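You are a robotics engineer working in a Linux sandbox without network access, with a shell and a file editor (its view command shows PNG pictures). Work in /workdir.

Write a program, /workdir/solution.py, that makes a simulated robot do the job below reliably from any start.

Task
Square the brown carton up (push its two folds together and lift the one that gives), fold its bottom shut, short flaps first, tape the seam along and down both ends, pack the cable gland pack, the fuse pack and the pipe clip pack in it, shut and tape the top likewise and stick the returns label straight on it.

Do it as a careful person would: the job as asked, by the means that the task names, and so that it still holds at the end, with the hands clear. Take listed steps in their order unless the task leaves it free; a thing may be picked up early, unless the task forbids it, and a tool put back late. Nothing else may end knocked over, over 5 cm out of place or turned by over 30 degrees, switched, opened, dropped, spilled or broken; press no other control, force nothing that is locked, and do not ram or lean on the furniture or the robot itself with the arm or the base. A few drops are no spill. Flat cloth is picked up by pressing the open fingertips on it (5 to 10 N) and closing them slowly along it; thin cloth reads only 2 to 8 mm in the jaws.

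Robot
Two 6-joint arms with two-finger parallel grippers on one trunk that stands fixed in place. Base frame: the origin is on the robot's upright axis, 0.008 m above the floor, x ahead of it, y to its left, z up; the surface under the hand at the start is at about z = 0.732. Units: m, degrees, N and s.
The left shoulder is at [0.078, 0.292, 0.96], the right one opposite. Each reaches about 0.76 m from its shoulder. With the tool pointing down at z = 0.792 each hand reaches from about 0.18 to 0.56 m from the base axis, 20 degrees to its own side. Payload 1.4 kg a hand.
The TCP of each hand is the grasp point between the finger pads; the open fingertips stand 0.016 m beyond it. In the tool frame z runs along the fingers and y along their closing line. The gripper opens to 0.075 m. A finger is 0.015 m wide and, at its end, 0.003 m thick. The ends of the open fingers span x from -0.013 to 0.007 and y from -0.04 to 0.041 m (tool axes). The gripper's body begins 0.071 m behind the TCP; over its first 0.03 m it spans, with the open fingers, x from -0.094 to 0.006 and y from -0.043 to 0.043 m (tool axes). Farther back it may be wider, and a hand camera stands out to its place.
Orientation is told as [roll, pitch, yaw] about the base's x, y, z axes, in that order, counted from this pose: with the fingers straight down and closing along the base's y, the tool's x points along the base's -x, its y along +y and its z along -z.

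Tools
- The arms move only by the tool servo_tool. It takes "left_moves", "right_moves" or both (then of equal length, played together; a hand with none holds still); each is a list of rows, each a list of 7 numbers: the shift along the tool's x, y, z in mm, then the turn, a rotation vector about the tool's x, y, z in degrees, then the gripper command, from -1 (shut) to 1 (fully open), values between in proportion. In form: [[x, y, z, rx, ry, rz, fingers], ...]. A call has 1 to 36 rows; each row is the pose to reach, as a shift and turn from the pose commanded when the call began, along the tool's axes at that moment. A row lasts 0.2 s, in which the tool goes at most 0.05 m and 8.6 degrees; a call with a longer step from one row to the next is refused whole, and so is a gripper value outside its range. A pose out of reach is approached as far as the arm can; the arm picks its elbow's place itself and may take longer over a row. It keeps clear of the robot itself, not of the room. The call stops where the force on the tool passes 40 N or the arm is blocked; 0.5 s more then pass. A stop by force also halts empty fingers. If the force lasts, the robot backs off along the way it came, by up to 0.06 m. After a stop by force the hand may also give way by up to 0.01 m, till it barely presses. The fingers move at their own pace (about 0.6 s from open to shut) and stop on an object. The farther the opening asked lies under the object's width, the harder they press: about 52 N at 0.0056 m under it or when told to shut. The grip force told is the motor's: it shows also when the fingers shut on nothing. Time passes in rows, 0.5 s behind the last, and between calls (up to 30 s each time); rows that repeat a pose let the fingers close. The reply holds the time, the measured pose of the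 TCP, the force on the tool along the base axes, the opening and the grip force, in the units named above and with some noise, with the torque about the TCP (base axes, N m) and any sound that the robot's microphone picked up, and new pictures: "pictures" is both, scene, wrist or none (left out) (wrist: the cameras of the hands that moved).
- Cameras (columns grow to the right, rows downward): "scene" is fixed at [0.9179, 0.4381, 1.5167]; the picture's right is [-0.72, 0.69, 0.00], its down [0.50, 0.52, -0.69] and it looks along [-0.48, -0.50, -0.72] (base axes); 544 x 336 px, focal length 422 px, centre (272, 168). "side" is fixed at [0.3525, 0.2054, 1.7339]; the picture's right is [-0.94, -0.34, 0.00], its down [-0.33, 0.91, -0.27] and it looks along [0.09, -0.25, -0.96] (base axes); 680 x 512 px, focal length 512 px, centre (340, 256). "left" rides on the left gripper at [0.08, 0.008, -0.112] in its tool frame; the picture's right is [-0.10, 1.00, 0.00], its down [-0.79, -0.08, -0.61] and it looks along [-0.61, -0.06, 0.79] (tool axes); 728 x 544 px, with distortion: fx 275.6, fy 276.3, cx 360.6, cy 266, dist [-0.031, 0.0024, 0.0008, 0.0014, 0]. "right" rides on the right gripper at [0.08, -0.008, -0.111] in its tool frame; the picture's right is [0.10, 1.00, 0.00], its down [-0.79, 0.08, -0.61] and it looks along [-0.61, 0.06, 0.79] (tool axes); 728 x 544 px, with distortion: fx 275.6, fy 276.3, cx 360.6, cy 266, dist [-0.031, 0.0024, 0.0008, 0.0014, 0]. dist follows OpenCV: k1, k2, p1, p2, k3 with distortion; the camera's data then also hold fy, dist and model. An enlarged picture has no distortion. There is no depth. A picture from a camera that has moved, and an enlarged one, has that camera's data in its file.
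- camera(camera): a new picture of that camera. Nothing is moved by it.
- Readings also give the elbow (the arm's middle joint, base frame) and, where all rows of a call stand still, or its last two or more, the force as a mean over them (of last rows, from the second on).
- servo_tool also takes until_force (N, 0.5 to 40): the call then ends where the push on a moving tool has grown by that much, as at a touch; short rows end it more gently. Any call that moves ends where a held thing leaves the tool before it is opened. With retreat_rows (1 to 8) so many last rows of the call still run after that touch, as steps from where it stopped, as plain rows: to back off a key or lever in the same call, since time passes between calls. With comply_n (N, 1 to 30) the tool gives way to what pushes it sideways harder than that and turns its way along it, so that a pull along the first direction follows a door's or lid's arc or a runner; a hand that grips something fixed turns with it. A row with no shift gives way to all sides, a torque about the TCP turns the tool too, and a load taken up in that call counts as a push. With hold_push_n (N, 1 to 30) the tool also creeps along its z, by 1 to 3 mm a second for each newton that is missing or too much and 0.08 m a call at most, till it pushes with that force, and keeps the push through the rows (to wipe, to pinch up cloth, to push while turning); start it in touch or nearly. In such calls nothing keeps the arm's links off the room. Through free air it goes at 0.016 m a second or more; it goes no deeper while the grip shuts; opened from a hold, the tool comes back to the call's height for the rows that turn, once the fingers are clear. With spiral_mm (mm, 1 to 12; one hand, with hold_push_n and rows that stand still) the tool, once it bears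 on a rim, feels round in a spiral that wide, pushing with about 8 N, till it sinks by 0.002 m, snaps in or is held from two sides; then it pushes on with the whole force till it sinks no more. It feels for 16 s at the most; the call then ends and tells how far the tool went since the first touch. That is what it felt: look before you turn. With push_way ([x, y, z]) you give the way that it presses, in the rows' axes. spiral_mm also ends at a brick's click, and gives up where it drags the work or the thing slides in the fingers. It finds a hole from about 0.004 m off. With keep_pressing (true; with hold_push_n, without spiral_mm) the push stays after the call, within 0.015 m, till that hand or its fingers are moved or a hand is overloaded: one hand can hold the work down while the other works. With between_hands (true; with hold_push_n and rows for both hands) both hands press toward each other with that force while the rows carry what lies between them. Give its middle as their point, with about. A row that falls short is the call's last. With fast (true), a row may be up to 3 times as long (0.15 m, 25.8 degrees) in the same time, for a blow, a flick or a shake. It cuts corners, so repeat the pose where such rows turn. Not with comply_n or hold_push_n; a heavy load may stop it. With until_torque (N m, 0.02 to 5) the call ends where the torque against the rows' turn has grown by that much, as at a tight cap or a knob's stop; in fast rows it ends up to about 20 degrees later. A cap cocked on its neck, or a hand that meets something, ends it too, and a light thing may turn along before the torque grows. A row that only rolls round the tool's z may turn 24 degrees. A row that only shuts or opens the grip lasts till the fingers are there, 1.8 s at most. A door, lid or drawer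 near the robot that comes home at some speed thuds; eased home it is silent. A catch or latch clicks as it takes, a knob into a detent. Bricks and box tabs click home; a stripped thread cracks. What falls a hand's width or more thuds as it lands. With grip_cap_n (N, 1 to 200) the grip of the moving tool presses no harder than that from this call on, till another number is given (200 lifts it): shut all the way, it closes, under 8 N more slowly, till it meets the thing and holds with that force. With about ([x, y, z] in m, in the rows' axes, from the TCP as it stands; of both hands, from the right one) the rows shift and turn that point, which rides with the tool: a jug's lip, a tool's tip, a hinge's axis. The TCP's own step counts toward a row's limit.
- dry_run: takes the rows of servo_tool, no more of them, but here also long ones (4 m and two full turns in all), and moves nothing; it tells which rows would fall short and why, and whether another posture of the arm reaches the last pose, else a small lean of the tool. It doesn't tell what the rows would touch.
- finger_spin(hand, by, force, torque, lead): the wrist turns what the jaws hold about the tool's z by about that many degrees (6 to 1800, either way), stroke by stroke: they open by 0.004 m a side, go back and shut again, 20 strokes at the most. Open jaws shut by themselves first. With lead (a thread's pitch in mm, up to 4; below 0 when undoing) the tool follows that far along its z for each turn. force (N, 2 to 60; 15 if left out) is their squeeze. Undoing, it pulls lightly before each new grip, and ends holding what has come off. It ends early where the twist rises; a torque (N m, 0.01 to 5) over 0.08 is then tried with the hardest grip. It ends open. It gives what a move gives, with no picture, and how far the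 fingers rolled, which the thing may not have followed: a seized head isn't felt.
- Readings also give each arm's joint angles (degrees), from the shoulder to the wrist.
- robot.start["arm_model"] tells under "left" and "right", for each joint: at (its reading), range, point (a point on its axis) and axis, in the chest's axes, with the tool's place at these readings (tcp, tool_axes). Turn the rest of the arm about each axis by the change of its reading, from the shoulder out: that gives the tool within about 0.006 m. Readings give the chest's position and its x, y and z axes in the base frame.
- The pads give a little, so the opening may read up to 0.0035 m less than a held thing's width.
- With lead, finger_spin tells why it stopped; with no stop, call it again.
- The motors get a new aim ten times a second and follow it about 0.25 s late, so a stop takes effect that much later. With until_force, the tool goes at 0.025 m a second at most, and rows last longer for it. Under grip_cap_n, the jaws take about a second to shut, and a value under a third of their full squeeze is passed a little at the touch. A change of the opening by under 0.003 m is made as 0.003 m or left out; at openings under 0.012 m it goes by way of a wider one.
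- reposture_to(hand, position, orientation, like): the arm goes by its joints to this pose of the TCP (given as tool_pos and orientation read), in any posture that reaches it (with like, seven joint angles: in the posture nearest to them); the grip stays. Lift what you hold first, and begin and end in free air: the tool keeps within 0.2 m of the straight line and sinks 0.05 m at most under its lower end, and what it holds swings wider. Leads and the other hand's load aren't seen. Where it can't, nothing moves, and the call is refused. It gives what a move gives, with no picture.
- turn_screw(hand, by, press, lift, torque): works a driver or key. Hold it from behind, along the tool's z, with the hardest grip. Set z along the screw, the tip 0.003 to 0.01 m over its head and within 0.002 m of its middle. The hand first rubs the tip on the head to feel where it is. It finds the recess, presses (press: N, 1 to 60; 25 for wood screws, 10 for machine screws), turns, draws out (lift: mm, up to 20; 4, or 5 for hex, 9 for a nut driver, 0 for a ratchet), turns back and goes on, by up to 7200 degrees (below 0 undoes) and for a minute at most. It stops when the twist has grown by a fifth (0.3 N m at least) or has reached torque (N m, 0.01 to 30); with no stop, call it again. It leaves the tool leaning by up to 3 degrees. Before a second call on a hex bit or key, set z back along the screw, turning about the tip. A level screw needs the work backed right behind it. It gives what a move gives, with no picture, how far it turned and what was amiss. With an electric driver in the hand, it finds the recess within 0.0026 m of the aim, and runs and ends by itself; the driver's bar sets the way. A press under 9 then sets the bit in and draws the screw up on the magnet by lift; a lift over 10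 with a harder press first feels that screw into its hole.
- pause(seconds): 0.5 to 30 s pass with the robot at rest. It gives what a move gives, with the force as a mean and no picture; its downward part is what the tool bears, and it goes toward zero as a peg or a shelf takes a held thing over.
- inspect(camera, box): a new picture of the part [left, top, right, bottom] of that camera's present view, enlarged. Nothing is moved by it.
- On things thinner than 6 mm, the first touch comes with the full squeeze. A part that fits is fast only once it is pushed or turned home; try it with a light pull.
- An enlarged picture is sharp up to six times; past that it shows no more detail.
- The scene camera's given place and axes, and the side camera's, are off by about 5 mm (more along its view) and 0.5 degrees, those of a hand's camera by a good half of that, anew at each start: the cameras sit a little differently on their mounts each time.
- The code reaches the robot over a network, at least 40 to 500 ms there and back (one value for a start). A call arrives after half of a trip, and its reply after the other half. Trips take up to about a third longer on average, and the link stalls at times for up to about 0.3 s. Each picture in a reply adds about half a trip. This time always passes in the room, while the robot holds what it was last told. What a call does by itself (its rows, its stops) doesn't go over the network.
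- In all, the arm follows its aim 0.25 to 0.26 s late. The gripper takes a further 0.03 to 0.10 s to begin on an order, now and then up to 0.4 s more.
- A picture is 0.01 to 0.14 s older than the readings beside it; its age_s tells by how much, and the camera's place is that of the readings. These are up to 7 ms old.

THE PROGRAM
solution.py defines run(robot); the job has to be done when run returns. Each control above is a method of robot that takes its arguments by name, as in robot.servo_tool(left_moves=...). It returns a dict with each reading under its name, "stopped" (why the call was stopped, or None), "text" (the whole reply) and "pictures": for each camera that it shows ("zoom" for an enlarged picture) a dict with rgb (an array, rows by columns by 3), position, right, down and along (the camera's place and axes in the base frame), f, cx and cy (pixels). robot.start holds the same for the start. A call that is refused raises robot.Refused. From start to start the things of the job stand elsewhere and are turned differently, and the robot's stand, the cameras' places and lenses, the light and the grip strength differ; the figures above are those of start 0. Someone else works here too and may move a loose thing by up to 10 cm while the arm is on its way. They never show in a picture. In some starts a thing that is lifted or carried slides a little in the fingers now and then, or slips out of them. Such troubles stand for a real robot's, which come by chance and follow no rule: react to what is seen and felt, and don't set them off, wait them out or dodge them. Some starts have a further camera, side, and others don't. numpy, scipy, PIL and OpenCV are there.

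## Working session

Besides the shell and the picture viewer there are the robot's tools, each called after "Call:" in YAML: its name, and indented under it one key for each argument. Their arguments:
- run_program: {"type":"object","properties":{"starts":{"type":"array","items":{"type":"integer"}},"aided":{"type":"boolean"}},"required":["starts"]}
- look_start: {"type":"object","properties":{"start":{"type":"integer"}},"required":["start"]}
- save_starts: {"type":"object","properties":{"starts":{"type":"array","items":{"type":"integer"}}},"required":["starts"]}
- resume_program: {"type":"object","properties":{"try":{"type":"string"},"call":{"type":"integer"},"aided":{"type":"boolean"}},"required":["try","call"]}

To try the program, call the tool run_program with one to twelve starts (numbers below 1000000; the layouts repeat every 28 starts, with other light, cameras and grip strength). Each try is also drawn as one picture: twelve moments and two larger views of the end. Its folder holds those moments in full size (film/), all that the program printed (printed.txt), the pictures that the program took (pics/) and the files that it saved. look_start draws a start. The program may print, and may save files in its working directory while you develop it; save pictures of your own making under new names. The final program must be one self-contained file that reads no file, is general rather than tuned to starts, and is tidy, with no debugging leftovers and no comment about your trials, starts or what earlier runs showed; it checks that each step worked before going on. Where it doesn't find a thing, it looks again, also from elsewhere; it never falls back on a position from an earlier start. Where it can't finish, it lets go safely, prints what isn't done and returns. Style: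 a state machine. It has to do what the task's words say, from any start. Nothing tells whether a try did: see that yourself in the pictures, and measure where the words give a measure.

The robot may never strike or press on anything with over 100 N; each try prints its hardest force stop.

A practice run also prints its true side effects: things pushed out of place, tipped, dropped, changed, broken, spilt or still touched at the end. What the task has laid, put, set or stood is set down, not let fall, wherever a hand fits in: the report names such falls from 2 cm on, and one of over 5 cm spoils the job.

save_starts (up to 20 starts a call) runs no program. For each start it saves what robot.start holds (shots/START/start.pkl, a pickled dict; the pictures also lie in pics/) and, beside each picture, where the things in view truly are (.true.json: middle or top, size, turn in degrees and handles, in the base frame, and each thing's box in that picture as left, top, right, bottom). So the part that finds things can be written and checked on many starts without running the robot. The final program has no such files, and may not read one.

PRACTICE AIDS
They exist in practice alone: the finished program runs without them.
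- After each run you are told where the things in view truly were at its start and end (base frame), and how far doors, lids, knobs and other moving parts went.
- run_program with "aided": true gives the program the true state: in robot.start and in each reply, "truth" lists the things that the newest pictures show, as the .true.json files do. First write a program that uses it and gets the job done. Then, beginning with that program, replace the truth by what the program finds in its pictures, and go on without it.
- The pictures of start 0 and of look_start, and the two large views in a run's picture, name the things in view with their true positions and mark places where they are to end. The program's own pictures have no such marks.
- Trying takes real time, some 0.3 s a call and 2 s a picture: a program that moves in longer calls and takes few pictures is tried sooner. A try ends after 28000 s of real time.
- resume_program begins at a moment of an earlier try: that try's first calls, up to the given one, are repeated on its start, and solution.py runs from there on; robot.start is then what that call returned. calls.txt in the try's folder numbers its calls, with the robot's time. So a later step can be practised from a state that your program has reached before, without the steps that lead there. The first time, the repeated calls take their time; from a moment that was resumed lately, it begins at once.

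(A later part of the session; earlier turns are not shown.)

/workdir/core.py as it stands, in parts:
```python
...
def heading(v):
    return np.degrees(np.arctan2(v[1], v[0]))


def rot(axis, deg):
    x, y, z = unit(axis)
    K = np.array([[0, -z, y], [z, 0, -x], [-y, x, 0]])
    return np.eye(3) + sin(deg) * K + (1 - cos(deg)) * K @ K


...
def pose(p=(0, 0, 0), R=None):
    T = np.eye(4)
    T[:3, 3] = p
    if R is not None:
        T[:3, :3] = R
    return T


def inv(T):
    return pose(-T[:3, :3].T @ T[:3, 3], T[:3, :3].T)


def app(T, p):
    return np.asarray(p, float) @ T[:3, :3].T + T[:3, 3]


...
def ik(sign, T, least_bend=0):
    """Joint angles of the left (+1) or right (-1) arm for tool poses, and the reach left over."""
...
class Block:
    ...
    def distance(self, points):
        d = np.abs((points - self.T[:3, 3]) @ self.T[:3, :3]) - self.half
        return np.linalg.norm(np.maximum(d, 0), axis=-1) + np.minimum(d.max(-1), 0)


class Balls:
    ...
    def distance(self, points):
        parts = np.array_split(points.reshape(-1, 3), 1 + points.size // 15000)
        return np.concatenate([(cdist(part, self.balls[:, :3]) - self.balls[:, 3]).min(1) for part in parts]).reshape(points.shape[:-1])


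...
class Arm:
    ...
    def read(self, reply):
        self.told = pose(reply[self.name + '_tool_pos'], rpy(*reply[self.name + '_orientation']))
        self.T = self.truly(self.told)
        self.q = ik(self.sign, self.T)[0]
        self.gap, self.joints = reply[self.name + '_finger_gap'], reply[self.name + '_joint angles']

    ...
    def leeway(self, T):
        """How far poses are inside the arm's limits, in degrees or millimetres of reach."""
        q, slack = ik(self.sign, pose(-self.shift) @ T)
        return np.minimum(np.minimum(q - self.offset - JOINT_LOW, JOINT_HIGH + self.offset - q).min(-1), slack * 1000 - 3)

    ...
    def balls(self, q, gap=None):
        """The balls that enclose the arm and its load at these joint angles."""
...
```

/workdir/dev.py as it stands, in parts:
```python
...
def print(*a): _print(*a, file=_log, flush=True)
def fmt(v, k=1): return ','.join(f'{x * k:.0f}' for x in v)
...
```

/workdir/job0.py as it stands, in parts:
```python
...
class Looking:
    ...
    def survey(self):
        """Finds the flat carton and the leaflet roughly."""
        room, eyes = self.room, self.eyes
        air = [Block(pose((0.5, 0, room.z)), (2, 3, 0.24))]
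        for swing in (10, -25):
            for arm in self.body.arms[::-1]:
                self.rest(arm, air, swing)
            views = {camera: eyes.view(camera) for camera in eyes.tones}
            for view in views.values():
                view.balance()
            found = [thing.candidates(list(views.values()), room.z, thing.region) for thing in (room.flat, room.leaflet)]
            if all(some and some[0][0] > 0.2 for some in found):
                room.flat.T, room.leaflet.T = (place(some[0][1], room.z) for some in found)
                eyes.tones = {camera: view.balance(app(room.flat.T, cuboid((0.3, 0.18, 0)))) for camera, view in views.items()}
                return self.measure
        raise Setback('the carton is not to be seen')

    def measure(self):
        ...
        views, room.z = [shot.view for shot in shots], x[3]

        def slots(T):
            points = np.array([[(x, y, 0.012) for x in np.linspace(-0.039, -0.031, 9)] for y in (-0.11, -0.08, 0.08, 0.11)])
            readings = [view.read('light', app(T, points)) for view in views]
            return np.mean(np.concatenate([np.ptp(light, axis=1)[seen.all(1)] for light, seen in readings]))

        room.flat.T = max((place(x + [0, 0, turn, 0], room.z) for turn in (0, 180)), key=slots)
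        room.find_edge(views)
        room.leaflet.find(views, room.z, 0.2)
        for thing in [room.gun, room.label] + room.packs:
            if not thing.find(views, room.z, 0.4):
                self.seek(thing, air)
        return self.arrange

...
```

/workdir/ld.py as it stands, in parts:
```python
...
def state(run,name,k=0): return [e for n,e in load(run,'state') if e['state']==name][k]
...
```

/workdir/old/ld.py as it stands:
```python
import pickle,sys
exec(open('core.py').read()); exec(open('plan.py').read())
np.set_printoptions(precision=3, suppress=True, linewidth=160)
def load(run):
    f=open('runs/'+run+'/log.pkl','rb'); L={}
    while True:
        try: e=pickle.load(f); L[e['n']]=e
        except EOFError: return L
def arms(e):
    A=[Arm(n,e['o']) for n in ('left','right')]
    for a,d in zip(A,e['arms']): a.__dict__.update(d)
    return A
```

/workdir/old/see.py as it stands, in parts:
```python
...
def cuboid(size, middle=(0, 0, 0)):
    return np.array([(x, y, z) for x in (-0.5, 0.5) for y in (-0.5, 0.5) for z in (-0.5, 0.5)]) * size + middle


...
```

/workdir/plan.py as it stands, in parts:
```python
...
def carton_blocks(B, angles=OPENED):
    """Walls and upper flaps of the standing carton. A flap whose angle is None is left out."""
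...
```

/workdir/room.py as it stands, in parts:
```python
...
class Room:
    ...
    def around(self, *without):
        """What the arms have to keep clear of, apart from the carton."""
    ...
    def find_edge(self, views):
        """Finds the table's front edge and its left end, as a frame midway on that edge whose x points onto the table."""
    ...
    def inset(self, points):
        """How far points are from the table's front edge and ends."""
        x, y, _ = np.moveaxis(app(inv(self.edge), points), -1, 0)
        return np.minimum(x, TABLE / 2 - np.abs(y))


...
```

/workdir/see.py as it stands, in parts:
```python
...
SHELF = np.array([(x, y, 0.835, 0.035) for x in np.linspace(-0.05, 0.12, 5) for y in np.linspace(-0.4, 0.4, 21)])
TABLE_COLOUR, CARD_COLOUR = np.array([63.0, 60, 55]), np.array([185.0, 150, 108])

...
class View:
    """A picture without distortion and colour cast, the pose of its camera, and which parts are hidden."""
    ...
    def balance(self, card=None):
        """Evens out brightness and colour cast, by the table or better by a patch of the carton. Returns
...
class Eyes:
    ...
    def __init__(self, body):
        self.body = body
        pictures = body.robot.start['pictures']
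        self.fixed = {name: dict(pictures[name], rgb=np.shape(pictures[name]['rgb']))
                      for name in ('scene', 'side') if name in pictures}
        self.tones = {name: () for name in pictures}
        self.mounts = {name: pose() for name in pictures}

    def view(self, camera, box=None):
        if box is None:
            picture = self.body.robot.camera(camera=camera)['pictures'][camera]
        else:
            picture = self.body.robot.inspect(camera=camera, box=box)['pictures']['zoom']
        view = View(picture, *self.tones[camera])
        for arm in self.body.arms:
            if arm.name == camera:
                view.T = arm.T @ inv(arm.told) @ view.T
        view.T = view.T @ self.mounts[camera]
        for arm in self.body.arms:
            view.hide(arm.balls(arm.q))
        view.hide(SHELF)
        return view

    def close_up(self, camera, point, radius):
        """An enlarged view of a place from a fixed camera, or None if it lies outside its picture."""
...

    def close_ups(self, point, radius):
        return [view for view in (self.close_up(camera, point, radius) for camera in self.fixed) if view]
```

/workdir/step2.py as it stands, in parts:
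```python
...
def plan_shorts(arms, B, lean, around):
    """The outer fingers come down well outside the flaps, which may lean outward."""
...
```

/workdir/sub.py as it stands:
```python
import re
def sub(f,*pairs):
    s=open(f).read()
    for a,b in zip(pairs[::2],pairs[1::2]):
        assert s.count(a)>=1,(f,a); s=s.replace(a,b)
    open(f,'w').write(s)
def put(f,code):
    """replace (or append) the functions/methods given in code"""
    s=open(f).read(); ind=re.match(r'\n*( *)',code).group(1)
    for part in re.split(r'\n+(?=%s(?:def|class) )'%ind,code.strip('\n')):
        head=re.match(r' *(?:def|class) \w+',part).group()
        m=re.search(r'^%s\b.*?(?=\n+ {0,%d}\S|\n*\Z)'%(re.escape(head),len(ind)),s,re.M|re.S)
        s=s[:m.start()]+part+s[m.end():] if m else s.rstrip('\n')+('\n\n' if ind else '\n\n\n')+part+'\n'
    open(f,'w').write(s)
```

```bash
cd /workdir && python3 - <<'E'
from sub import *
sub('see.py',
"""        self.tones = {name: () for name in pictures}
""","""        self.tones, self.zoom_tones = dict.fromkeys(pictures, ()), dict.fromkeys(self.fixed, ())
""",
"""            picture = self.body.robot.camera(camera=camera)['pictures'][camera]
        else:
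            picture = self.body.robot.inspect(camera=camera, box=box)['pictures']['zoom']
        view = View(picture, *self.tones[camera])
""","""            view = View(self.body.robot.camera(camera=camera)['pictures'][camera], *self.tones[camera])
        else:
            view = View(self.body.robot.inspect(camera=camera, box=box)['pictures']['zoom'], *self.zoom_tones[camera])
""",
"""    def close_ups(self, point, radius):
""","""    def balance_close_ups(self, card):
        \"\"\"Enlarged pictures have a colour cast of their own.\"\"\"
        for camera in self.fixed:
            view = self.close_up(camera, card.mean(0), 0.35)
            self.zoom_tones[camera] = view.balance(card) if view else self.tones[camera]

    def close_ups(self, point, radius):
""",
"TABLE_COLOUR, CARD_COLOUR = np.array([63.0, 60, 55]), np.array([185.0, 150, 108])",
"TABLE_COLOUR, CARD_COLOUR, CARD_PATCH = np.array([63.0, 60, 55]), np.array([185.0, 150, 108]), cuboid((0.3, 0.18, 0))")
sub('job0.py',"view.balance(app(room.flat.T, cuboid((0.3, 0.18, 0))))","view.balance(app(room.flat.T, CARD_PATCH))",
"        room.find_edge(views)\n","        eyes.balance_close_ups(app(room.flat.T, CARD_PATCH))\n        room.find_edge(views)\n")
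E
sed -n '80,140p' dev.py; W=200 S='s/wall [0-9]* //' ./lg 187_503 262 346 " settle " | grep -v "come_away\|retrace" | head -70; cat job2.py
```

```text
        print('~', D.n, 'hold', r is not None and (fmt(d[:3, 3], 1000), fmt(rotvec(d[:3, :3])), fmt(app(tool @ inv(r), s.middle), 1000)), t and (fmt(t['centre'], 1000), t['tilt'])); return r
    def fit2(*a, fit=fit):
        r = fit(*a); D.share = r[1]; return r
    _G['fit'] = fit2
    @patch(Job)
    def enter(old, s, state):
        record('state', job=s, state=state.__name__); print('=', D.n, state.__name__, '%.0fs' % (time.time() - D.t0), carton_text())
        if state.__name__ in UNTIL and D.n > (RESUME or {'n': 0})['n']:
            UNTIL.remove(state.__name__)
            if state.__name__ not in UNTIL: return None
        try: return old(s, state)
        except Exception as e:
            print('!SETBACK' if isinstance(e, Setback) else '!CRASH', D.n, e if isinstance(e, Setback) else repr(e), [f.name + ':%d' % f.lineno for f in traceback.extract_tb(e.__traceback__) if f.name not in ('enter', '<lambda>')]); raise
    @patch(Job)
    def come_away(old, s):
        try: return old(s)
        except Exception as e:
            print('!RECOVER' if isinstance(e, Setback) else '!CRASH', D.n, repr(e), [f.name + ':%d' % f.lineno for f in traceback.extract_tb(e.__traceback__) if f.name != '<lambda>']); raise
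def upgrade(room):
    room.packs.sort(key=lambda p: -p.size[2])
    things = lambda r: [r.flat, r.gun, r.label, r.leaflet] + r.packs
    for old, new in zip(things(room), things(Room())): old.__dict__ = {**new.__dict__, **{k: v for k, v in old.__dict__.items() if k in ('T', 'held', 'holder', 'fallen', 'corner')}}; old.__class__ = new.__class__
    return room
def run(robot):
    global _log, _pk
    _log, _pk = open('log.txt', 'w'), open('log.pkl', 'wb'); hooks(); robot = Counted(robot)
    if RESUME:
        e = loads(RESUME['state'], robot); job, state, D.n, D.truth = e['job'], RESUME.get('as') or e['state'], RESUME['n'], e['truth']; upgrade(job.room); job.carton and job.carton.__dict__.setdefault('sprung', False); [a.__dict__.setdefault('adrift', False) for a in job.body.arms]
    else: job, state = Job(robot), 'survey'
    if RESUME and 'arms' in RESUME:
        for a, b in zip(job.body.arms, loads(RESUME['arms'], robot)['arms']): a.__dict__.update(b.__dict__)
    job.__dict__.setdefault('torn', False); job.setbacks = Counter(); job.__dict__.setdefault('done', {'pack the ' + p.name for p in job.__dict__.get('packed', [])}); job.body.__dict__.setdefault('trail', [dict.fromkeys(job.body.arms)]); D.job = job; job.body.take(robot.start)
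    try: job.run(getattr(job, state))
    except Setback: pass
    except Exception: print('!CRASH', traceback.format_exc())
    print('= end', D.n, '%.0fs' % (time.time() - D.t0), carton_text())
  262 put r 573,-417,774 e 3,-2,5 F 1,1,-1 g 22 #  @520,-82,870 y-41 t90 
  263 release r 425,-537,749 e 1,-3,1 F -0,1,-1 g 22 #  @520,-82,870 y-41 t90 
  264 grip r 425,-535,749 e 0,-1,0 F -0,0,-1 g 50 #  @520,-82,870 y-41 t90 
  265 release r 409,-548,817 e -2,1,-1 F -0,-0,3 g 50 #  @520,-82,870 y-41 t90 
~ 269 tape gun True 4 share 0.96 ('467,-460', 49) ('443,-490,772', 50.0)
= 269 fold_short_flaps 432s  @520,-82,870 y-41 t90
~ 273 carton 0.752157829839704 4 tape 0.00 520,-82,867 y-41.3 c84 3,0,1,0 #  @520,-82,870 y-41 t90
  274 travel l 443,33,1006 e -2,4,-2 F 1,-2,-3 g 50 #  @520,-82,870 y-41 t90 
  275 travel r 580,-170,995 e -1,-1,0 F 0,0,-1 g 50 #  @520,-82,870 y-41 t90 
~ 279 carton 0.7171597633136094 4 tape 0.00 521,-82,867 y-41.3 c84 3,0,1,0 #  @520,-82,870 y-41 t90
  280 fold_short_flaps l 457,-2,983 e 1,2,-0 F 1,-2,-2 g 50 | r 598,-156,965 e 5,-3,4 F 1,1,-2 g 50 #  @520,-82,870 y-41 t90 
  281 fold_short_flaps l 456,-3,983 e -1,1,-1 F 1,-1,-1 g 50 | r 596,-155,962 e 5,-3,1 F -1,1,-0 g 50 # rbf=2 @520,-82,870 y-41 t90 
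  282 fold_short_flaps l 463,-9,983 e -1,2,-1 F 2,-2,-2 g 50 | r 585,-145,962 e 0,1,-0 F -2,1,1 g 50 # lbf=5 rbf=9 @516,-78,870 y-42 t90 
  283 fold_short_flaps l 470,-15,982 e -1,1,-1 F 3,-3,-2 g 50 | r 578,-139,960 e 0,1,-0 F -4,2,1 g 50 # lbf=13 rbf=15 @516,-79,870 y-42 t90 
  284 fold_short_flaps l 475,-21,980 e -2,1,-1 F 4,-4,-3 g 50 | r 569,-132,955 e -2,3,-3 F -3,2,-0 g 50 # lbf=20 rbf=26 @516,-80,870 y-43 t90 
  285 fold_short_flaps l 480,-25,973 e -3,2,-3 F 5,-5,-4 g 50 | r 567,-130,954 e 2,-1,-0 F -4,2,-1 g 50 # lbf=29 rbf=28 @516,-80,870 y-43 t90 
  286 fold_short_flaps l 487,-31,967 e -2,1,-4 F 5,-4,-4 g 50 | r 560,-124,948 e 1,0,-1 F -4,2,-1 g 50 # lbf=40 rbf=39 @516,-80,870 y-43 t90 
  287 fold_short_flaps l 491,-35,962 e -3,2,-3 F 4,-4,-4 g 50 | r 557,-121,943 e 2,-1,0 F -4,2,-2 g 50 # bbf=-2 fbf=-2 lbf=49 rbf=47 @516,-80,870 y-43 t90 
  288 fold_short_flaps l 495,-39,954 e -3,2,-2 F 5,-5,-5 g 47 | r 552,-117,934 e 0,-1,-1 F -3,2,-2 g 47 # bbf=-2 fbf=-2 lbf=59 rbf=59 @516,-82,870 y-44 t90 
  289 fold_short_flaps l 497,-42,942 e 1,-0,-2 F 3,-3,-5 g 35 | r 551,-116,929 e -3,-2,1 F -0,2,-5 g 35 # lbf=72 rbf=68 @518,-82,870 y-45 t90 
  290 fold_short_flaps l 497,-43,935 e 4,-1,4 F 2,-2,-4 g 22 | r 559,-113,931 e 2,-1,10 F 1,2,-7 g 24 # lbf=77 rbf=68 @522,-82,870 y-39 t90 
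  291 fold_short_flaps l 498,-45,926 e 10,-4,8 F -0,-1,-4 g 10 | r 581,-108,942 e 18,4,29 F 2,2,-10 g 13 # btf=11 lbf=82 rbf=59 @536,-80,869 y-30 t90 
!SETBACK 291 a short flap does not follow ['fold_short_flaps:2338']
fold_short_flaps: a short flap does not follow
  306 travel l 306,300,1020 e -1,0,-2 F -0,0,-1 g 0 # lbf=42 rbf=30 @519,-85,870 y-32 t90 
  307 travel r 306,-299,1021 e -2,1,-1 F -0,-0,0 g 0 # lbf=42 rbf=30 @522,-88,870 y-31 t90 
= 307 fold_short_flaps 482s lbf=42 rbf=30 @522,-88,870 y-31 t90
~ 311 carton 0.7348242811501597 4 tape 0.00 523,-87,867 y-30.8 c91 33,0,17,0 # lbf=42 rbf=30 @522,-88,870 y-31 t90
  312 travel l 289,387,1018 e -4,2,-3 F -0,-0,-1 g 0 # lbf=42 rbf=30 @522,-88,870 y-31 t90 
  313 travel r 389,-131,826 e -2,-1,-1 F 0,1,0 g 0 # lbf=42 rbf=30 @522,-88,870 y-31 t90 
~ 316 carton 0.6868131868131868 3 tape 0.00 521,-86,867 y-30.8 c90 33,0,17,0 # lbf=42 rbf=30 @522,-88,870 y-31 t90
  320 prod r 390,-129,826 e -2,1,-1 F -1,-2,1 g 0 # lbf=42 rbf=30 @526,-68,870 y-39 t90 
  321 travel r 306,-300,1023 e -2,0,1 F -1,-0,3 g 0 # lbf=42 rbf=30 @478,-128,870 y-39 t90 
~ 324 carton 0.8331090174966352 3 tape 0.00 525,-67,867 y-39.1 c90 33,0,17,0 # lbf=42 rbf=30 @478,-128,870 y-39 t90
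~ 327 carton 0.8667601683029453 3 tape 0.00 525,-67,867 y-39.2 c90 31,0,44,0 # lbf=42 rbf=30 @478,-128,870 y-39 t90
  328 travel l 448,42,1007 e 1,1,-2 F 1,-1,-2 g 50 # lbf=42 rbf=30 @526,-68,870 y-39 t90 
  329 travel r 594,-155,1008 e 5,-4,13 F 2,1,-3 g 50 # lbf=42 rbf=30 @540,-56,870 y-32 t90 
~ 333 carton 0.6887052341597796 4 tape 0.00 541,-56,867 y-32.3 c89 31,0,44,0 # lbf=42 rbf=30 @540,-56,870 y-32 t90
= 333 fold_short_flaps 512s lbf=42 rbf=30 @540,-56,870 y-32 t90
~ 337 carton 0.696969696969697 4 tape 0.00 541,-57,867 y-32.2 c89 33,0,41,0 # lbf=42 rbf=30 @540,-56,870 y-32 t90
!SETBACK 337 the right arm has no room ['fold_short_flaps:2325', 'plan_shorts:1538', '__init__:532']
fold_short_flaps: the right arm has no room
  339 travel l 305,300,1019 e -2,-0,-3 F -0,0,-1 g 0 # lbf=42 rbf=30 @540,-56,870 y-32 t90 
  341 travel r 305,-300,1022 e -2,0,-0 F -0,-0,-0 g 0 # lbf=42 rbf=30 @534,-68,870 y-38 t90 
= 341 fold_short_flaps 524s lbf=42 rbf=30 @534,-68,870 y-38 t90
~ 345 carton 0.7361111111111112 4 tape 0.00 534,-69,867 y-37.8 c87 35,0,42,0 # lbf=42 rbf=30 @534,-68,870 y-38 t90
!SETBACK 345 the right arm has no room ['fold_short_flaps:2325', 'plan_shorts:1538', '__init__:532']
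fold_short_flaps: the right arm has no room


class Folding(Squaring):
    """Folding the flaps of whichever end is up."""

    def fold_short_flaps(self):
        """Both hands push them in at once, and past level, since they spring back."""
        body, B = self.body, self.centre((0, 2))
        lean = min(0, *self.carton.upper[::2])
        plans = plan_shorts(body.arms, B, lean, self.room.around())

        def ways(angle, force=0.0):
            return [Way(short_poses(B, side, plan.poses[0, :3, :3], [angle])[0], -force * flap_frame(B, side, angle)[:3, 0],
                        short_gap(angle)) for plan, side in zip(plans, (2, 0))]

        self.bring({arm: Way(plan.poses[0], gap=short_gap(0)) for arm, plan in zip(body.arms, plans)})
        if self.moved():
            return self.fold_short_flaps
        for angle in (lean - 5, -3, 6, 15, 24, 33, 42, 52, 62, 72, 82, 92, 103, 114, 114):
            body.move(*ways(angle, np.interp(angle, [0, 20, 40, 60, 100], [0, 3.5, 4.5, 4.5, 2.5])), speed=0.08)
            for arm in body.arms:
                if np.linalg.norm(arm.error()) > (0.03 if angle > -5 else 0.013):
                    raise Setback('a short flap does not follow')
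                arm.correct()
        body.wait(8)
        for angle in (90, 65):
            body.move(*ways(angle), speed=0.08)
        body.move(*(backed(arm.goal, 0.08) for arm in body.arms), speed=0.1)
        self.carton.upper = (68, 0, 68, 0)
        return self.fold_long_flaps

    def fold_long_flaps(self):
        """The far flap goes half way and keeps the short ones down while the near one is shut. Let go, they spring
        back only part of the way."""
        body, (left, right), B, around = self.body, self.body.arms, self.centre((1, 3)), self.room.around()
        fold, hold = plan_far_flap(body.arms, self.carton, around)
        self.bring({left: Way(fold.poses[0], gap=STRIDES[0].gap), right: Way(hold.poses[0], gap=0)})
        if self.moved():
            return self.fold_long_flaps
        for stride, mine, other in list(zip(STRIDES, fold.poses, hold.poses))[1:]:
            down = -3 * Z * (stride.up < 0.01)
            body.move(Way(mine, down, stride.gap), Way(other, down), speed=0.08)
        if body.grip(left, 0, 30) > 0.007:
            body.go(right, hold.poses[0], speed=0.1)
            hold = plan_free(right, B, around, left)
            body.travel(right, hold.poses[0], self.obstacles())
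            body.go(right, [hold.poses[1], Way(hold.poses[1], -7 * Z)], speed=0.06, rest=5)
            if left.gap > 0.007:
                raise Setback('the far long flap is caught')
        pinch = left.T
        body.move(Way(pinch, -5 * Z), hold.poses[0], speed=0.1)
        self.carton.upper = (90, 57, 90, max(0, self.carton.upper[3] - 5))
        left.carry(contact=app(inv(pinch) @ B, [-0.005, 0.06, 0.06]))
        force = self.shut_flap(right, 3, 0.75, lambda angle: turned(pinch, app(pinch, TIP + 0.012 * X), B[:3, 0], -20 * ramp(angle, 25, 60)))
        left.carry()
        body.move([Way(left.T, gap=0.008), Way(shifted(left.T, 0.008 * B[:3, 1] + 0.018 * Z), gap=0.05)],
                  Way(right.goal, -(force + 4) * Z), speed=0.06, rest=2)
        body.go(left, backed(left.goal, 0.07), speed=0.1)
        self.carton.upper = (90, 32, 90, 90)
        self.shut_flap(left, 1, 0.4, lambda angle: at(on_long_flap(self.carton.B, 3, 90, out=0.052), right.goal[:3, :3])[0])
        body.wait(5)
        body.move(*([shifted(arm.T, on_long_flap(B, side, 52, off) - on_long_flap(B, side, 90)) for off in (0.005, 0.04)]
                    for arm, side in ((left, 1), (right, 3))), speed=0.06)
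        self.carton.upper = (88, 52, 88, 52)
        self.done.add('fold the ' + self.carton.upper_end())
        return self.take_gun

    def shut_flap(self, arm, side, share, beside):
        """A fingertip shuts a long flap with the force that this is found to take, which is returned. The other
        hand, which is on the carton, takes a share of that force and tells how the carton gives way. Under the force the
        flap trails behind what the arm reads."""
        body, carton, other, around = self.body, self.carton, self.body.other(arm), self.room.around()
        R, first = plan_push(arm, carton, side, around, other), carton.upper[side]
        body.travel(arm, pushing(carton.B, side, R, first, 0.025), around + carton_blocks(carton.B, carton.upper), 0)
        self.glimpse()
        B = carton.B
        body.move(**{arm.name: pushing(B, side, R, first, 0.008), other.name: Way(beside(first), other.force)}, speed=0.06)
        body.settle(arm, tries=1)
        angle, force, down, before = first - 2, 0, other.force, other.error()
        for _ in range(24):
            angle = min(90, angle + np.interp(angle - first, [15, 40], [7, 12]))
            H, sway = flap_frame(B, side, max(32, angle)), (other.error() - before) * [1, 1, 0]
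            force += np.interp(angle - first, [22, 38], [2, 0.7])
            push = -force * flap_frame(B, side, max(32, angle - force * np.interp(angle, [40, 80], [0.9, 0.2])))[:3, 0]
            body.move(**{arm.name: Way(shifted(pushing(B, side, R, angle), sway), push),
                         other.name: Way(beside(angle), down - share * push * [1, 1, 0])}, speed=0.06)
            force, lag = arm.resistance(-H[:3, 0]), arm.error() @ H[:3, 0]
            if force > 18 or np.linalg.norm(arm.error()) > 0.03:
                break
            if angle == 90 and lag < 0.008:
                return force
            angle -= np.clip(np.degrees(lag / 0.06), 0, 6)
        raise Setback('a long flap is caught')
```

```bash
cd /workdir && sed -i "s/job.__dict__.setdefault('torn', False);/job.__dict__.setdefault('torn', False); job.eyes.__dict__.setdefault('zoom_tones', job.eyes.tones);/" dev.py; cat plan.py step2.py; sed -n '/^def overreach/,/^def plan_lay/p;/^def plan_place/,/^$/p' step1.py | head -60; grep -n "^def " step1.py
```

```text
# ---------------------------------------------------------------- choosing how to hold the tool

ATTITUDES = np.array([rot(Z, az) @ rot(Y, -lean) @ rot(Z, spin - az) @ DOWN for lean in range(0, 91, 10)
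                      for az in np.linspace(0, 360, max(1, round(36 * sin(lean))), endpoint=False)
                      for spin in range(0, 360, 15)])


def at(points, R, contact=TIP):
    """Tool poses, one for each attitude and point, that bring the contact to the points."""
    points = np.reshape(points, (-1, 3))
    T = np.zeros(R.shape[:-2] + (len(points), 4, 4))
    T[..., :3, :3] = R[..., None, :, :]
    T[..., :3, 3] = points - (R @ contact)[..., None, :]
    T[..., 3, 3] = 1
    return T


class Options:
    """Sequences of poses by which an arm could do a step, rated by how well they keep from the arm's
    limits and from the obstacles, which are given for each pose. The fingers' ends may touch things."""

    def __init__(self, arm, poses, obstacles, gaps=0.0, cost=0.0, most=400, touch=True):
        poses = np.asarray(poses)
        free = arm.leeway(poses).min(1)
        cost = cost + 3 * np.exp(-free.clip(0) / 7)
        order = np.array([k for k in np.argsort(cost) if free[k] > 3], int)
        if len(order) > most:
            order = order[(np.linspace(0, 1, most) ** 2 * (len(order) - most)).astype(int) + np.arange(most)]
        if not len(order):
            raise Setback('the %s arm cannot reach' % arm.name)
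        q = ik(arm.sign, poses[order])[0]
        balls = np.stack([arm.balls(q[:, k], g) for k, g in enumerate(np.broadcast_to(gaps, q.shape[1]))], 1)
        rest = np.delete(balls, [0, 1, 10, 11], -2) if touch else balls
        wanted = np.linalg.norm(rest[0, 0, :, :3] - app(poses[order[0], 0], TIP), axis=-1)
        wanted = np.clip(0.3 * wanted, 0.005 if touch else 0.02, 0.03)
        room = np.min([(o.distance(rest[:, k, :, :3]) - rest[:, k, :, 3]) / wanted
                       for k, some in enumerate(obstacles) for o in some + TRUNK], (0, 2))
        fits = room > -0.1
        if not fits.any():
            raise Setback('the %s arm has no room' % arm.name)
        self.poses, self.balls = poses[order][fits], balls[fits]
        self.cost = (cost[order] + 3 * np.exp(-3 * room))[fits]
        self.rating = np.full(len(poses), np.inf)
        self.rating[order[fits]] = self.cost

    def beside(self, balls):
        """The costs with the other arm's balls, given for each pose, in the way."""
        room = np.min([(Balls(theirs).distance(mine[..., :3]) - mine[..., 3]).min(1)
                       for mine, theirs in zip(np.swapaxes(self.balls, 0, 1), cycle(balls))], 0)
        return self.cost + 4 * np.exp(-room / 0.015), room

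    def best(self, balls=None):
        cost, room = (self.cost, np.ones(len(self.cost))) if balls is None else self.beside(balls)
        k = cost.argmin()
        if room[k] < 0.004:
            raise Setback('the arms would be in each other\'s way')
        return Plan(self.poses[k], self.balls[k], cost[k])


Plan = namedtuple('Plan', 'poses balls cost')


def together(a, b):
    """The best plans for two arms that go through their poses side by side."""
    found = []
    for i in {0, a.beside(b.balls[b.cost.argmin()])[0].argmin()}:
        for _ in range(2):
            j = b.beside(a.balls[i])[0].argmin()
            cost = a.beside(b.balls[j])[0]
            i = cost.argmin()
        found.append((cost[i] + b.cost[j], j))
    j = min(found)[1]
    return a.best(b.balls[j]), Plan(b.poses[j], b.balls[j], b.cost[j])


def leaning(toward, within):
    """The attitudes whose fingers point within an angle of a direction, and a cost for how far they are off it."""
    along = ATTITUDES[:, :, 2] @ unit(toward)
    return ATTITUDES[along > cos(within)], 1 - along[along > cos(within)]


def gripping(toward, within, firmly=False):
    """Those of them in which the fingertips grip a face in that direction. Their edge on the camera's side is slippery,
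    and the bevels on their backs do not grip firmly."""
    R, off = leaning(toward, within)
    x, y, z = (toward @ R).T
    on_bevel = np.abs(heading((z, np.abs(y))) - 49) < 7
    grips = (x < 0.55 * z) & (x > -0.8 * z) & ~(on_bevel & firmly)
    return R[grips], off[grips]


# ---------------------------------------------------------------- the carton

LENGTH, WIDTH, FLAP, BOARD, SLOT = 0.22, 0.15, 0.075, 0.004, 0.006
FLAT, OPENED, SHUT = 2, (0, 0, 0, 0), (90, 90, 90, 90)      # angles: of the corners at first, and of the flaps


def cuboid(size, middle=(0, 0, 0)):
    return np.array([(x, y, z) for x in (-0.5, 0.5) for y in (-0.5, 0.5) for z in (-0.5, 0.5)]) * size + middle


def flap_frame(B, side, angle=0.0, corner=90.0):
    """The frame of an upper flap: origin on its hinge, z toward its edge, x out of its outer face. B is the
    carton's frame, with x along the seam toward the right. Sides count from there: 0 and 2 are the short ones."""
    if side % 2:
        hinge = pose((0.075 * cos(corner), 0.075 * sin(corner), 0.0505), rot(Z, 90))
    else:
        hinge = pose((0.11, 0, 0.047), rot(Z, corner - 90))
    return B @ np.diag([-1, -1, 1, 1] if side > 1 else [1] * 4) @ hinge @ pose((BOARD / 2, 0, 0), rot(Y, -angle))


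def carton_pieces(B, upper=OPENED, lower=OPENED, corner=90.0):
    """The corners of the walls and flaps."""
    pieces = []
    for side in range(4):
        span, height = (LENGTH, 0.101) if side % 2 else (WIDTH, 0.094)
        pieces.append(app(flap_frame(B, side, 0, corner), cuboid((BOARD, span, height), (0, 0, -height / 2))))
        flap = cuboid((BOARD, span - SLOT, FLAP), (0, 0, FLAP / 2))
        pieces.append(app(flap_frame(B, side, upper[side], corner), flap))
        pieces.append(app(flap_frame(B @ np.diag([1, 1, -1, 1]), side, lower[side], corner), flap))
    return pieces


def carton_blocks(B, angles=OPENED):
    """Walls and upper flaps of the standing carton. A flap whose angle is None is left out."""
    blocks = []
    for side, angle in enumerate(angles):
        span = LENGTH if side % 2 else WIDTH
        blocks.append(Block(flap_frame(B, side), (BOARD, span, 0.175), (0, 0, -0.0875)))
        if angle is not None:
            blocks.append(Block(flap_frame(B, side, angle), (BOARD, span, FLAP), (0, 0, FLAP / 2)))
    return blocks


def rim(length, width, z=0.0):
    """Points all round a rectangle."""
    t = np.linspace(-0.5, 0.5, 9)
    return np.array([p for a in t for b in (-0.5, 0.5) for p in ((a * length, b * width, z), (b * length, a * width, z))])


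def spacing(poses, points, obstacles):
    """How far the points of a thing keep from the obstacles at each of its poses."""
    placed = np.swapaxes(poses[..., :3, :3] @ points.T, -1, -2) + poses[..., None, :3, 3]
    return np.min([o.distance(placed).min(-1) for o in obstacles], 0)


def places(xs, ys, yaws, z):
    return np.array([pose((x, y, z), R) for R in [rot(Z, yaw) for yaw in yaws] for x in xs for y in ys])


# ---------------------------------------------------------------- folding the flaps

def short_gap(angle):
    return np.interp(angle, [60, 100], [0.05, 0])


def short_poses(B, side, R, angles):
    """A tool pushes a short flap in with the pad of its outer finger."""
    poses = at([app(flap_frame(B, side, a), [0.003, 0, 0.057]) + 0.008 * B[:3, 1] for a in angles], R)
    outer = np.sign(R[..., 1] @ flap_frame(B, side)[:3, 0])[..., None] * R[..., 1]
    poses[..., :3, 3] -= outer[..., None, :] * short_gap(angles)[:, None] / 2
    return poses


def plan_shorts(arms, B, lean, around):
    """The outer fingers come down well outside the flaps, which may lean outward."""
    options, angles = [], (lean - 10, 0, 60, 90, 115)
    obstacles = [around + carton_blocks(B, (None, 0, None, 0))] * len(angles)
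    for arm, side in zip(arms, (2, 0)):
        out = flap_frame(B, side)[:3, 0]
        R, off = leaning(-Z - 0.5 * out, 55)
        keep = (np.abs(R[:, :, 1] @ out) > 0.65) & (R[:, :, 2] @ out < 0.2)
        poses = short_poses(B, side, R[keep], angles)
        poses[:, 0] = backed(poses[:, 0], 0.04)
        options.append(Options(arm, poses, obstacles, short_gap(angles), (2 * off + 3 * (R[:, :, 0] @ out) ** 2)[keep]))
    return together(*options)


Stride = namedtuple('Stride', 'angle gap inward up')
STRIDES = [Stride(15, 0.065, 0.022, 0.10), Stride(15, 0.065, 0.022, 0.03), Stride(15, 0.065, 0.02, 0),
           Stride(35, 0.035, 0.011, 0), Stride(60, 0.01, 0.007, 0.002)]


def astride(carton, pitch, stride):
    """The jaws lie on both sides of the far long flap's end, the inner fingertip on the short flap."""
    B, lean = carton.B, max(0, carton.upper[1] - 5)
    H = flap_frame(B, 1, max(stride.angle, lean))
    R = aim(cos(pitch) * B[:3, 0] - sin(pitch) * H[:3, 2], x=-H[:3, 2] - B[:3, 0])
    inner = app(B, [-0.078, 0.075 - stride.inward - stride.up * sin(lean), 0.048 + stride.up * cos(lean)])
    return at(inner + stride.gap / 2 * H[:3, 0], R, TIP + 0.007 * X)[0]


def plan_far_flap(arms, carton, around):
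    """The left hand folds the far long flap, and both hands keep a short flap down under it."""
    def scene(short, far=0):
        return around + carton_blocks(B, (short, max(far, carton.upper[1]), short, carton.upper[3]))

    B, (R, off) = carton.B, leaning(-Z, 65)
    poses = [[astride(carton, pitch, stride) for stride in STRIDES] for pitch in (14, 18, 22, 26)]
    return together(Options(arms[0], poses, [around] * 5, [stride.gap for stride in STRIDES], 0.3 * np.arange(4)),
                    Options(arms[1], at([app(B, [0.065, -0.02, 0.049 + up]) for up in (0.1, 0.04, 0, 0, 0)], R),
                            [scene(70), scene(70), scene(92), scene(92, 30), scene(92, 55)], 0, 2 * off))


def on_long_flap(B, side, angle, off=0.002, out=0.056):
    return app(flap_frame(B, side, angle), [off, 0.045 if side == 1 else -0.005, out])


def pushing(B, side, R, angle, off=0.002):
    """A fingertip is on a long flap. The near one is stiff at first, and a tip would slide down it. So there the tool
    begins upright, with the sloping back of its fingers on the flap's edge."""
    edge, upright = ((side == 3) * (1 - ramp(angle, 27, end)) for end in (42, 66))
    return at(on_long_flap(B, side, angle, off, 0.056 + 0.019 * edge), rot(B[:3, 0], -40 * upright) @ R,
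              TIP - edge * np.array([0.016, 0, 0.02]))[..., 0, :, :]


def plan_push(arm, carton, side, around, other):
    """The attitude in which a fingertip shuts a long flap."""
    B, angles = carton.B, np.linspace(carton.upper[side], 90, 4)[[0, 0, 1, 2, 3]]
    if side == 3:
        ways = np.array([(pitch, yaw) for pitch in range(34, 55, 4) for yaw in range(-20, 21, 10)])
        R = np.array([B[:3, :3] @ rot(X, 90 - pitch) @ rot(Z, 90 + yaw) @ DOWN for pitch, yaw in ways])
        cost = ((54 - ways[:, 0]) / 12) ** 2 + (ways[:, 1] / 20) ** 2
    else:
        R, off = gripping(-flap_frame(B, side, 55)[:3, 0], 55)
        cost = 2 * off
    poses = np.stack([pushing(B, side, R, angle, 0.002 if k else 0.025) for k, angle in enumerate(angles)], 1)
    scenes = [around + carton_blocks(B, carton.with_flaps({side: None}))] * 5
    return Options(arm, poses, scenes, 0, cost).best(other.balls(other.q)[None]).poses[-1, :3, :3]


def plan_cover(arm, B, around, other):
    ways = [(pitch, yaw) for pitch in range(50, 63, 2) for yaw in (-10, 0, 10)]
    poses = []
    for pitch, yaw in ways:
        R = rot(Z, yaw) @ aim(cos(pitch) * B[:3, 0] - sin(pitch) * Z, x=-B[:3, 0] - Z)
        poses.append([shifted(covering(B, R, 45).T, 0.05 * Z), covering(B, R, 90).T])
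    return Options(arm, poses, [around + carton_blocks(B, SHUT)] * 2, 0.044,
                   np.array([(yaw / 30) ** 2 + ((pitch - 62) / 10) ** 2 for pitch, yaw in ways])).best(other)


def covering(B, R, angle, force=0.0):
    """Two fingertips, one on each long flap."""
    _, y, z = app(flap_frame(pose(), 1, angle), [0.002, 0, 0.055])
    return Way(at(app(B, [-0.068, 0, z]), R, TIP + 0.007 * X)[0], -force * Z, min(OPEN, 2 * y / abs(R[:, 1] @ B[:3, 1])))


def plan_free(arm, B, around, other):
    """A fingertip presses the left short flap down, since its edge has caught the far flap."""
    R, off = leaning(-Z, 50)
    return Options(arm, at([app(B, [-0.048, -0.025, z]) for z in (0.15, 0.047)], R),
                   [around + carton_blocks(B, (88, 30, None, 0))] * 2, 0, off).best(other.balls(other.q)[None])
def overreach(spots):
    """How much farther places are from the left shoulder than suits its hand."""
    return np.linalg.norm(spots[..., :2, 3] - [0.078, 0.292], axis=-1) - 0.585


def plan_place(room):
def plan_place(room):
    """Where the carton is best stood to be worked on: clear of the table's edge, and within the left hand's reach."""
    """Where the carton is best stood to be worked on: clear of the table's edge, and within the left hand's reach."""
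    spots = places(np.arange(0.38, 0.55, 0.005), np.arange(-0.2, -0.02, 0.005), (-42, -44, -46), room.z)
    spots = places(np.arange(0.38, 0.55, 0.005), np.arange(-0.2, -0.02, 0.005), (-42, -44, -46), room.z)
    off = (spots[:, :2, 3] - [0.435, -0.09]) / [0.03, 0.04]
    off = (spots[:, :2, 3] - [0.435, -0.09]) / [0.03, 0.04]
    cost = dot(off, off) + ((heading(spots[:, :, 0].T) - np.interp(spots[:, 0, 3], [0.45, 0.51], [-46, -42])) / 2) ** 2
    cost = dot(off, off) + ((heading(spots[:, :, 0].T) - np.interp(spots[:, 0, 3], [0.45, 0.51], [-46, -42])) / 2) ** 2
    outline = rim(0.228, 0.158, 0.03)
    outline = rim(0.228, 0.158, 0.03)
    for thing, wanted in ((room.leaflet, 0.06), (room.label, 0.08)):
    for thing, wanted in ((room.leaflet, 0.06), (room.label, 0.08)):
        cost += np.exp((wanted - spacing(spots, outline, [thing.block()])) / 0.02)
        cost += np.exp((wanted - spacing(spots, outline, [thing.block()])) / 0.02)
    cost += np.exp((0.135 - room.inset(spots[:, :3, 3])) / 0.015)
    cost += np.exp((0.135 - room.inset(spots[:, :3, 3])) / 0.015)
    return spots[(cost + np.exp(overreach(spots) / 0.005)).argmin()]
    return spots[(cost + np.exp(overreach(spots) / 0.005)).argmin()]



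def rate_squaring(arms, spots, around, corner=FLAT):
    """For each place of the flat carton, the cost of squaring it there and the slants of the two tools."""
    slants = np.arange(0, 31, 10)
    stages = np.array([[at_folds(*stage, slants=(slant, slant)) for stage in
                        ((corner, 0, 0.035, 0.012), (70,), overfolded(135), (85, 0, 0.09, 0.03))] for slant in slants])
    costs = np.array([Options(arm, (spots[:, None, None] @ stages[:, :, k]).reshape(-1, 4, 4, 4), [around[1:]] * 4, 0.015,
                              np.tile((slants / 22) ** 2, len(spots)), 5000, False).rating.reshape(len(spots), -1)
                      for k, arm in enumerate(arms)])
    return costs.min(2).sum(0), slants[costs.argmin(2)].T


def plan_layout(arms, room, work, failures):
8:def backed(poses, by=0.06):
12:def way_out(arm, by=0.06):
18:def pack_holds(pack, tilts=range(-60, 61, 10), along=0.0, rolls=(-20, -10, 0, 10, 20)):
28:def plan_carry(arm, thing, holds, spots, around, cost=0.0):
39:def plan_aside(arm, packer, room, pack, work, claimed, around):
60:def at_folds(corner, roll=0.0, foot=0.035, off=0.0, slants=(0, 0), gap=0.011):
73:def overfolded(corner):
78:def stand_path(carton, work):
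91:def plan_stand(arm, path, corner, around):
101:def overreach(spots):
106:def plan_place(room):
118:def rate_squaring(arms, spots, around, corner=FLAT):
129:def plan_layout(arms, room, work, failures):
161:def plan_slide(arms, path, choices, obstacles):
170:def plan_lift(arms, carton, there, pivot, high, around):
189:def plan_shove(arms, carton, there, around):
210:def plan_topple(arms, room, thing, around):
232:def in_reach(arm, thing, holds, around, worst=5):
237:def rate_holds(arm, poses, around, gap, cost):
241:def plan_draw(arms, room, thing, points, around):
```

View /workdir/runs/187_start503/film.png

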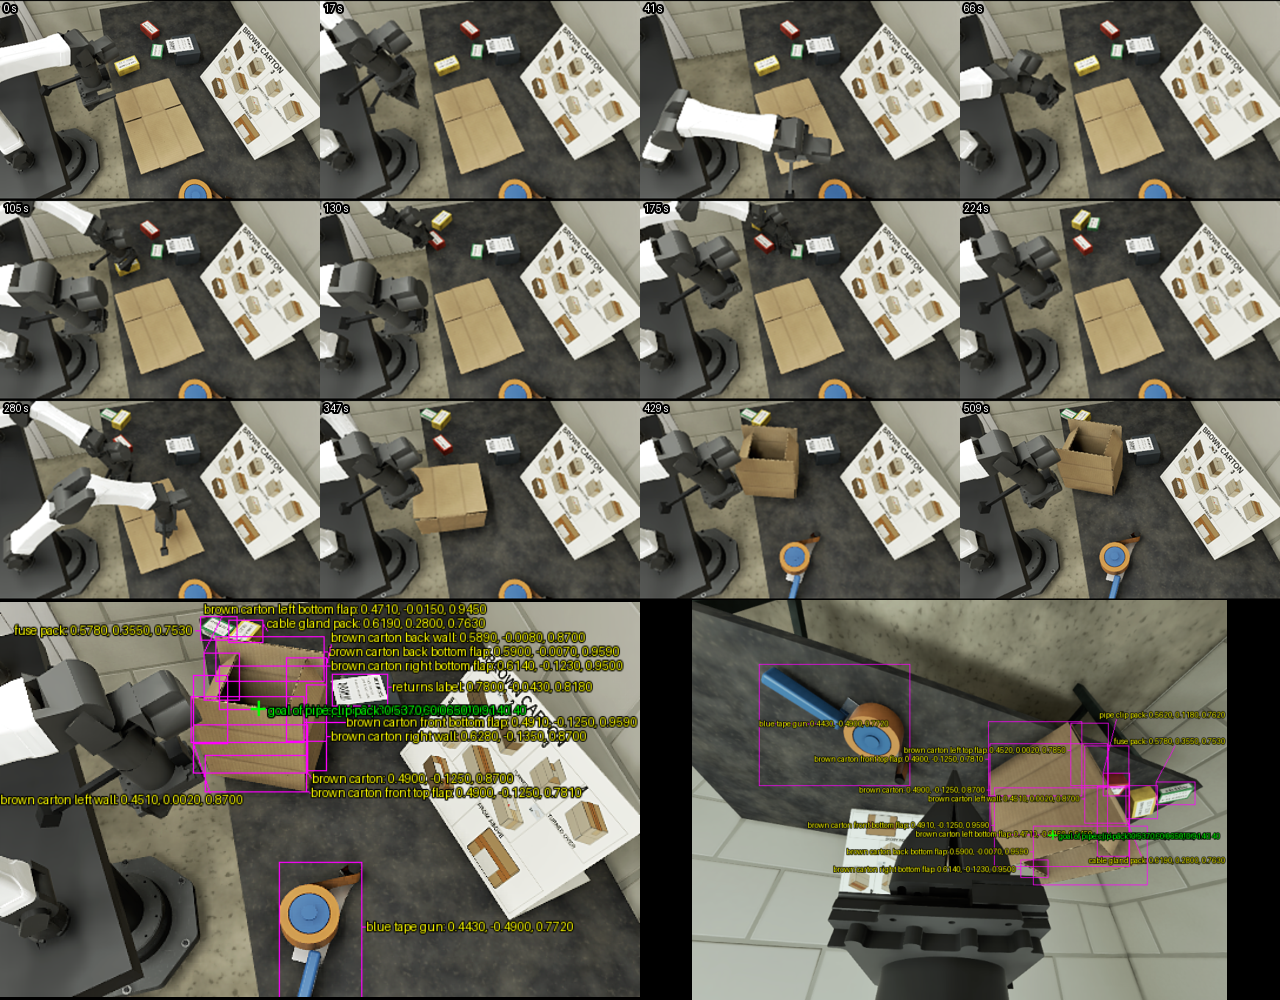

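```bash
cd /workdir && cat > q.py <<'E'
exec(open('ld.py').read())
st=state('187_start503','fold_short_flaps'); j=st['job']; print(fmt(j.work[:3,3],1000),heading(j.work[:,0]), j.room.inset(j.work[:3,3]), j.right.offset, j.right.shift)
src=open('step2.py').read()
for x,y,yaw in ((0.44,-0.09,-46),(0.48,-0.09,-44),(0.50,-0.085,-42),(0.52,-0.082,-41),(0.525,-0.067,-39),(0.541,-0.057,-32)):
    B=pose((x,y,0.867),rot(Z,yaw)); o=[]
    for off in (0.008,0.02,0.032):
        exec(src.replace('0.008 * B[:3, 1] for','%f * B[:3, 1] for'%off))
        try:
            p=plan_shorts(j.body.arms,B,0,j.room.around())
            cl=[min((b.distance(pl.balls[...,:3])-pl.balls[...,3]).min() for b in carton_blocks(B,(None,0,None,0))[1:3]+carton_blocks(B,(None,0,None,0))[4:]) for pl in p]
            o.append('cost %.1f %.1f room %s lee %.0f z%s y%s'%(p[0].cost,p[1].cost,fmt(cl,1000),j.right.leeway(p[1].poses).min(),fmt(B[:3,:3].T@p[1].poses[0,:3,2],10),fmt(B[:3,:3].T@p[1].poses[0,:3,1],10)))
        except Setback as e: o.append(str(e))
    print(x,y,yaw,*o,sep='\n   ')
E
python3 q.py; grep -E "^(~ 273|  29[01] )" runs/187_start503/log.txt | cut -c1-220
```

```text
525,-85,741 -42.0 0.10987752768744835 [ 0.045  0.256  1.057 -2.44  -0.372  3.498] [-0.003 -0.004  0.005]
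0.44
   -0.09
   -46
   cost 1.4 3.8 room 15,-0 lee 13 z-1,5,-9 y-10,-1,1
   cost 1.2 3.9 room 14,1 lee 12 z-5,7,-5 y-9,-4,3
   cost 1.0 3.6 room 13,2 lee 12 z-5,7,-5 y-9,-4,3
0.48
   -0.09
   -44
   cost 1.9 4.3 room 14,-0 lee 12 z1,5,-9 y-10,3,1
   the right arm has no room
   the right arm has no room
0.5
   -0.085
   -42
   cost 3.3 4.0 room 12,0 lee 14 z1,5,-9 y-10,-2,-2
   the right arm has no room
   the right arm has no room
0.52
   -0.082
   -41
   cost 4.1 4.9 room 4,0 lee 22 z1,5,-9 y-7,-6,-4
   the right arm has no room
   the right arm has no room
0.525
   -0.067
   -39
   cost 4.7 5.1 room 3,1 lee 12 z1,5,-9 y-8,-5,-4
   the right arm has no room
   the right arm has no room
0.541
   -0.057
   -32
   the right arm has no room
   the right arm has no room
   the right arm has no room
~ 273 carton 0.752157829839704 4 tape 0.00 520,-82,867 y-41.3 c84 3,0,1,0 # wall 84  @520,-82,870 y-41 t90
  290 fold_short_flaps l 497,-43,935 e 4,-1,4 F 2,-2,-4 g 22 | r 559,-113,931 e 2,-1,10 F 1,2,-7 g 24 # wall 92 lbf=77 rbf=68 @522,-82,870 y-39 t90 
  291 fold_short_flaps l 498,-45,926 e 10,-4,8 F -0,-1,-4 g 10 | r 581,-108,942 e 18,4,29 F 2,2,-10 g 13 # wall 92 btf=11 lbf=82 rbf=59 @536,-80,869 y-30 t90 
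```

```bash
cd /workdir && grep -n "FINGER_BALLS =\|HAND_BALLS =" -A4 core.py | head -20; grep -n "^JOINT_LOW\|^JOINT_HIGH\|^TIP\|JOINT_LOW," core.py | head; cat > q.py <<'E'
exec(open('ld.py').read())
st=state('187_start503','fold_short_flaps'); j=st['job']
for x,y,yaw in ((0.44,-0.09,-46),(0.48,-0.09,-44),(0.52,-0.082,-41)):
    B=pose((x,y,0.867),rot(Z,yaw))
    p=plan_shorts(j.body.arms,B,0,j.room.around())
    for a,pl in zip('lr',p):
        print(x,a,'axes',[fmt(B[:3,:3].T@pl.poses[0,:3,k],10) for k in range(3)], 'q',fmt(ik(1 if a=='l' else -1,pl.poses[-1])[0]))
        for bi,b in enumerate(carton_blocks(B,(None,0,None,0))):
            d=b.distance(pl.balls[...,:3])-pl.balls[...,3]
            k,i=np.unravel_index(d.argmin(),d.shape)
            if d.min()<0.012: print('   block',bi,'pose',k,'ball',i,fmt(app(inv(pl.poses[k]),pl.balls[k,i,:3]),1000),'r',pl.balls[k,i,3],'d %.0f'%(1000*d.min()))
E
python3 q.py
```

```text
176:FINGER_BALLS = np.array([(1, 1, 12, 5), (-3, 2, 0, 8), (-3, 4, -16, 9), (-18, 4, -18, 9), (-6, 10, -34, 12),
177-                         (-30, 10, -36, 12), (-8, 13, -55, 14), (-33, 13, -55, 14), (-58, 13, -55, 14),
178-                         (-83, 13, -60, 14)]) / 1000
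179:HAND_BALLS = np.array([(x, y, -75, 18) for x in (-9, -44, -79) for y in (-30, 0, 30)]
180-                      + [(-44, 0, z, 34) for z in (-105, -135, -165, -190)]
181-                      + [(x, 0, -122, 10) for x in (0, 20, 40, 60)] + [(87, 0, -122, 17), (-83, 0, -100, 20)]) / 1000
182-
183-
115:JOINT_LOW = np.array([-148, -88, 2, -88, 2, -118.0])
116:JOINT_HIGH = np.array([173, 118, 175, 88, 178, 118.0])
123:TIP = np.array([0, 0, 0.016])
249:        return np.minimum(np.minimum(q - self.offset - JOINT_LOW, JOINT_HIGH + self.offset - q).min(-1), slack * 1000 - 3)
0.44 l axes ['-1,9,-5', '8,4,4', '5,-3,-8'] q 41,22,103,22,67,-72
   block 3 pose 4 ball 14 -6,-10,-34 r 0.012 d 10
0.44 r axes ['-0,-9,-5', '-10,-1,1', '-1,5,-9'] q 16,30,85,42,70,-25
   block 5 pose 4 ball 34 20,0,-122 r 0.01 d -0
0.48 l axes ['-1,9,-5', '8,3,4', '5,-4,-8'] q 38,28,94,26,65,-75
   block 3 pose 4 ball 14 -6,-10,-34 r 0.012 d 11
0.48 r axes ['-3,-8,-5', '-10,3,1', '1,5,-9'] q 17,34,79,39,79,-10
   block 5 pose 4 ball 34 20,-0,-122 r 0.01 d -0
0.52 l axes ['0,8,-6', '8,3,5', '6,-5,-6'] q 32,30,97,13,57,-76
   block 2 pose 3 ball 22 -9,30,-75 r 0.018 d 4
   block 3 pose 4 ball 14 -6,-10,-34 r 0.012 d 3
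0.52 r axes ['7,-7,-3', '-7,-6,-4', '1,5,-9'] q 21,38,74,39,81,-67
   block 5 pose 4 ball 35 40,0,-122 r 0.01 d 0
```

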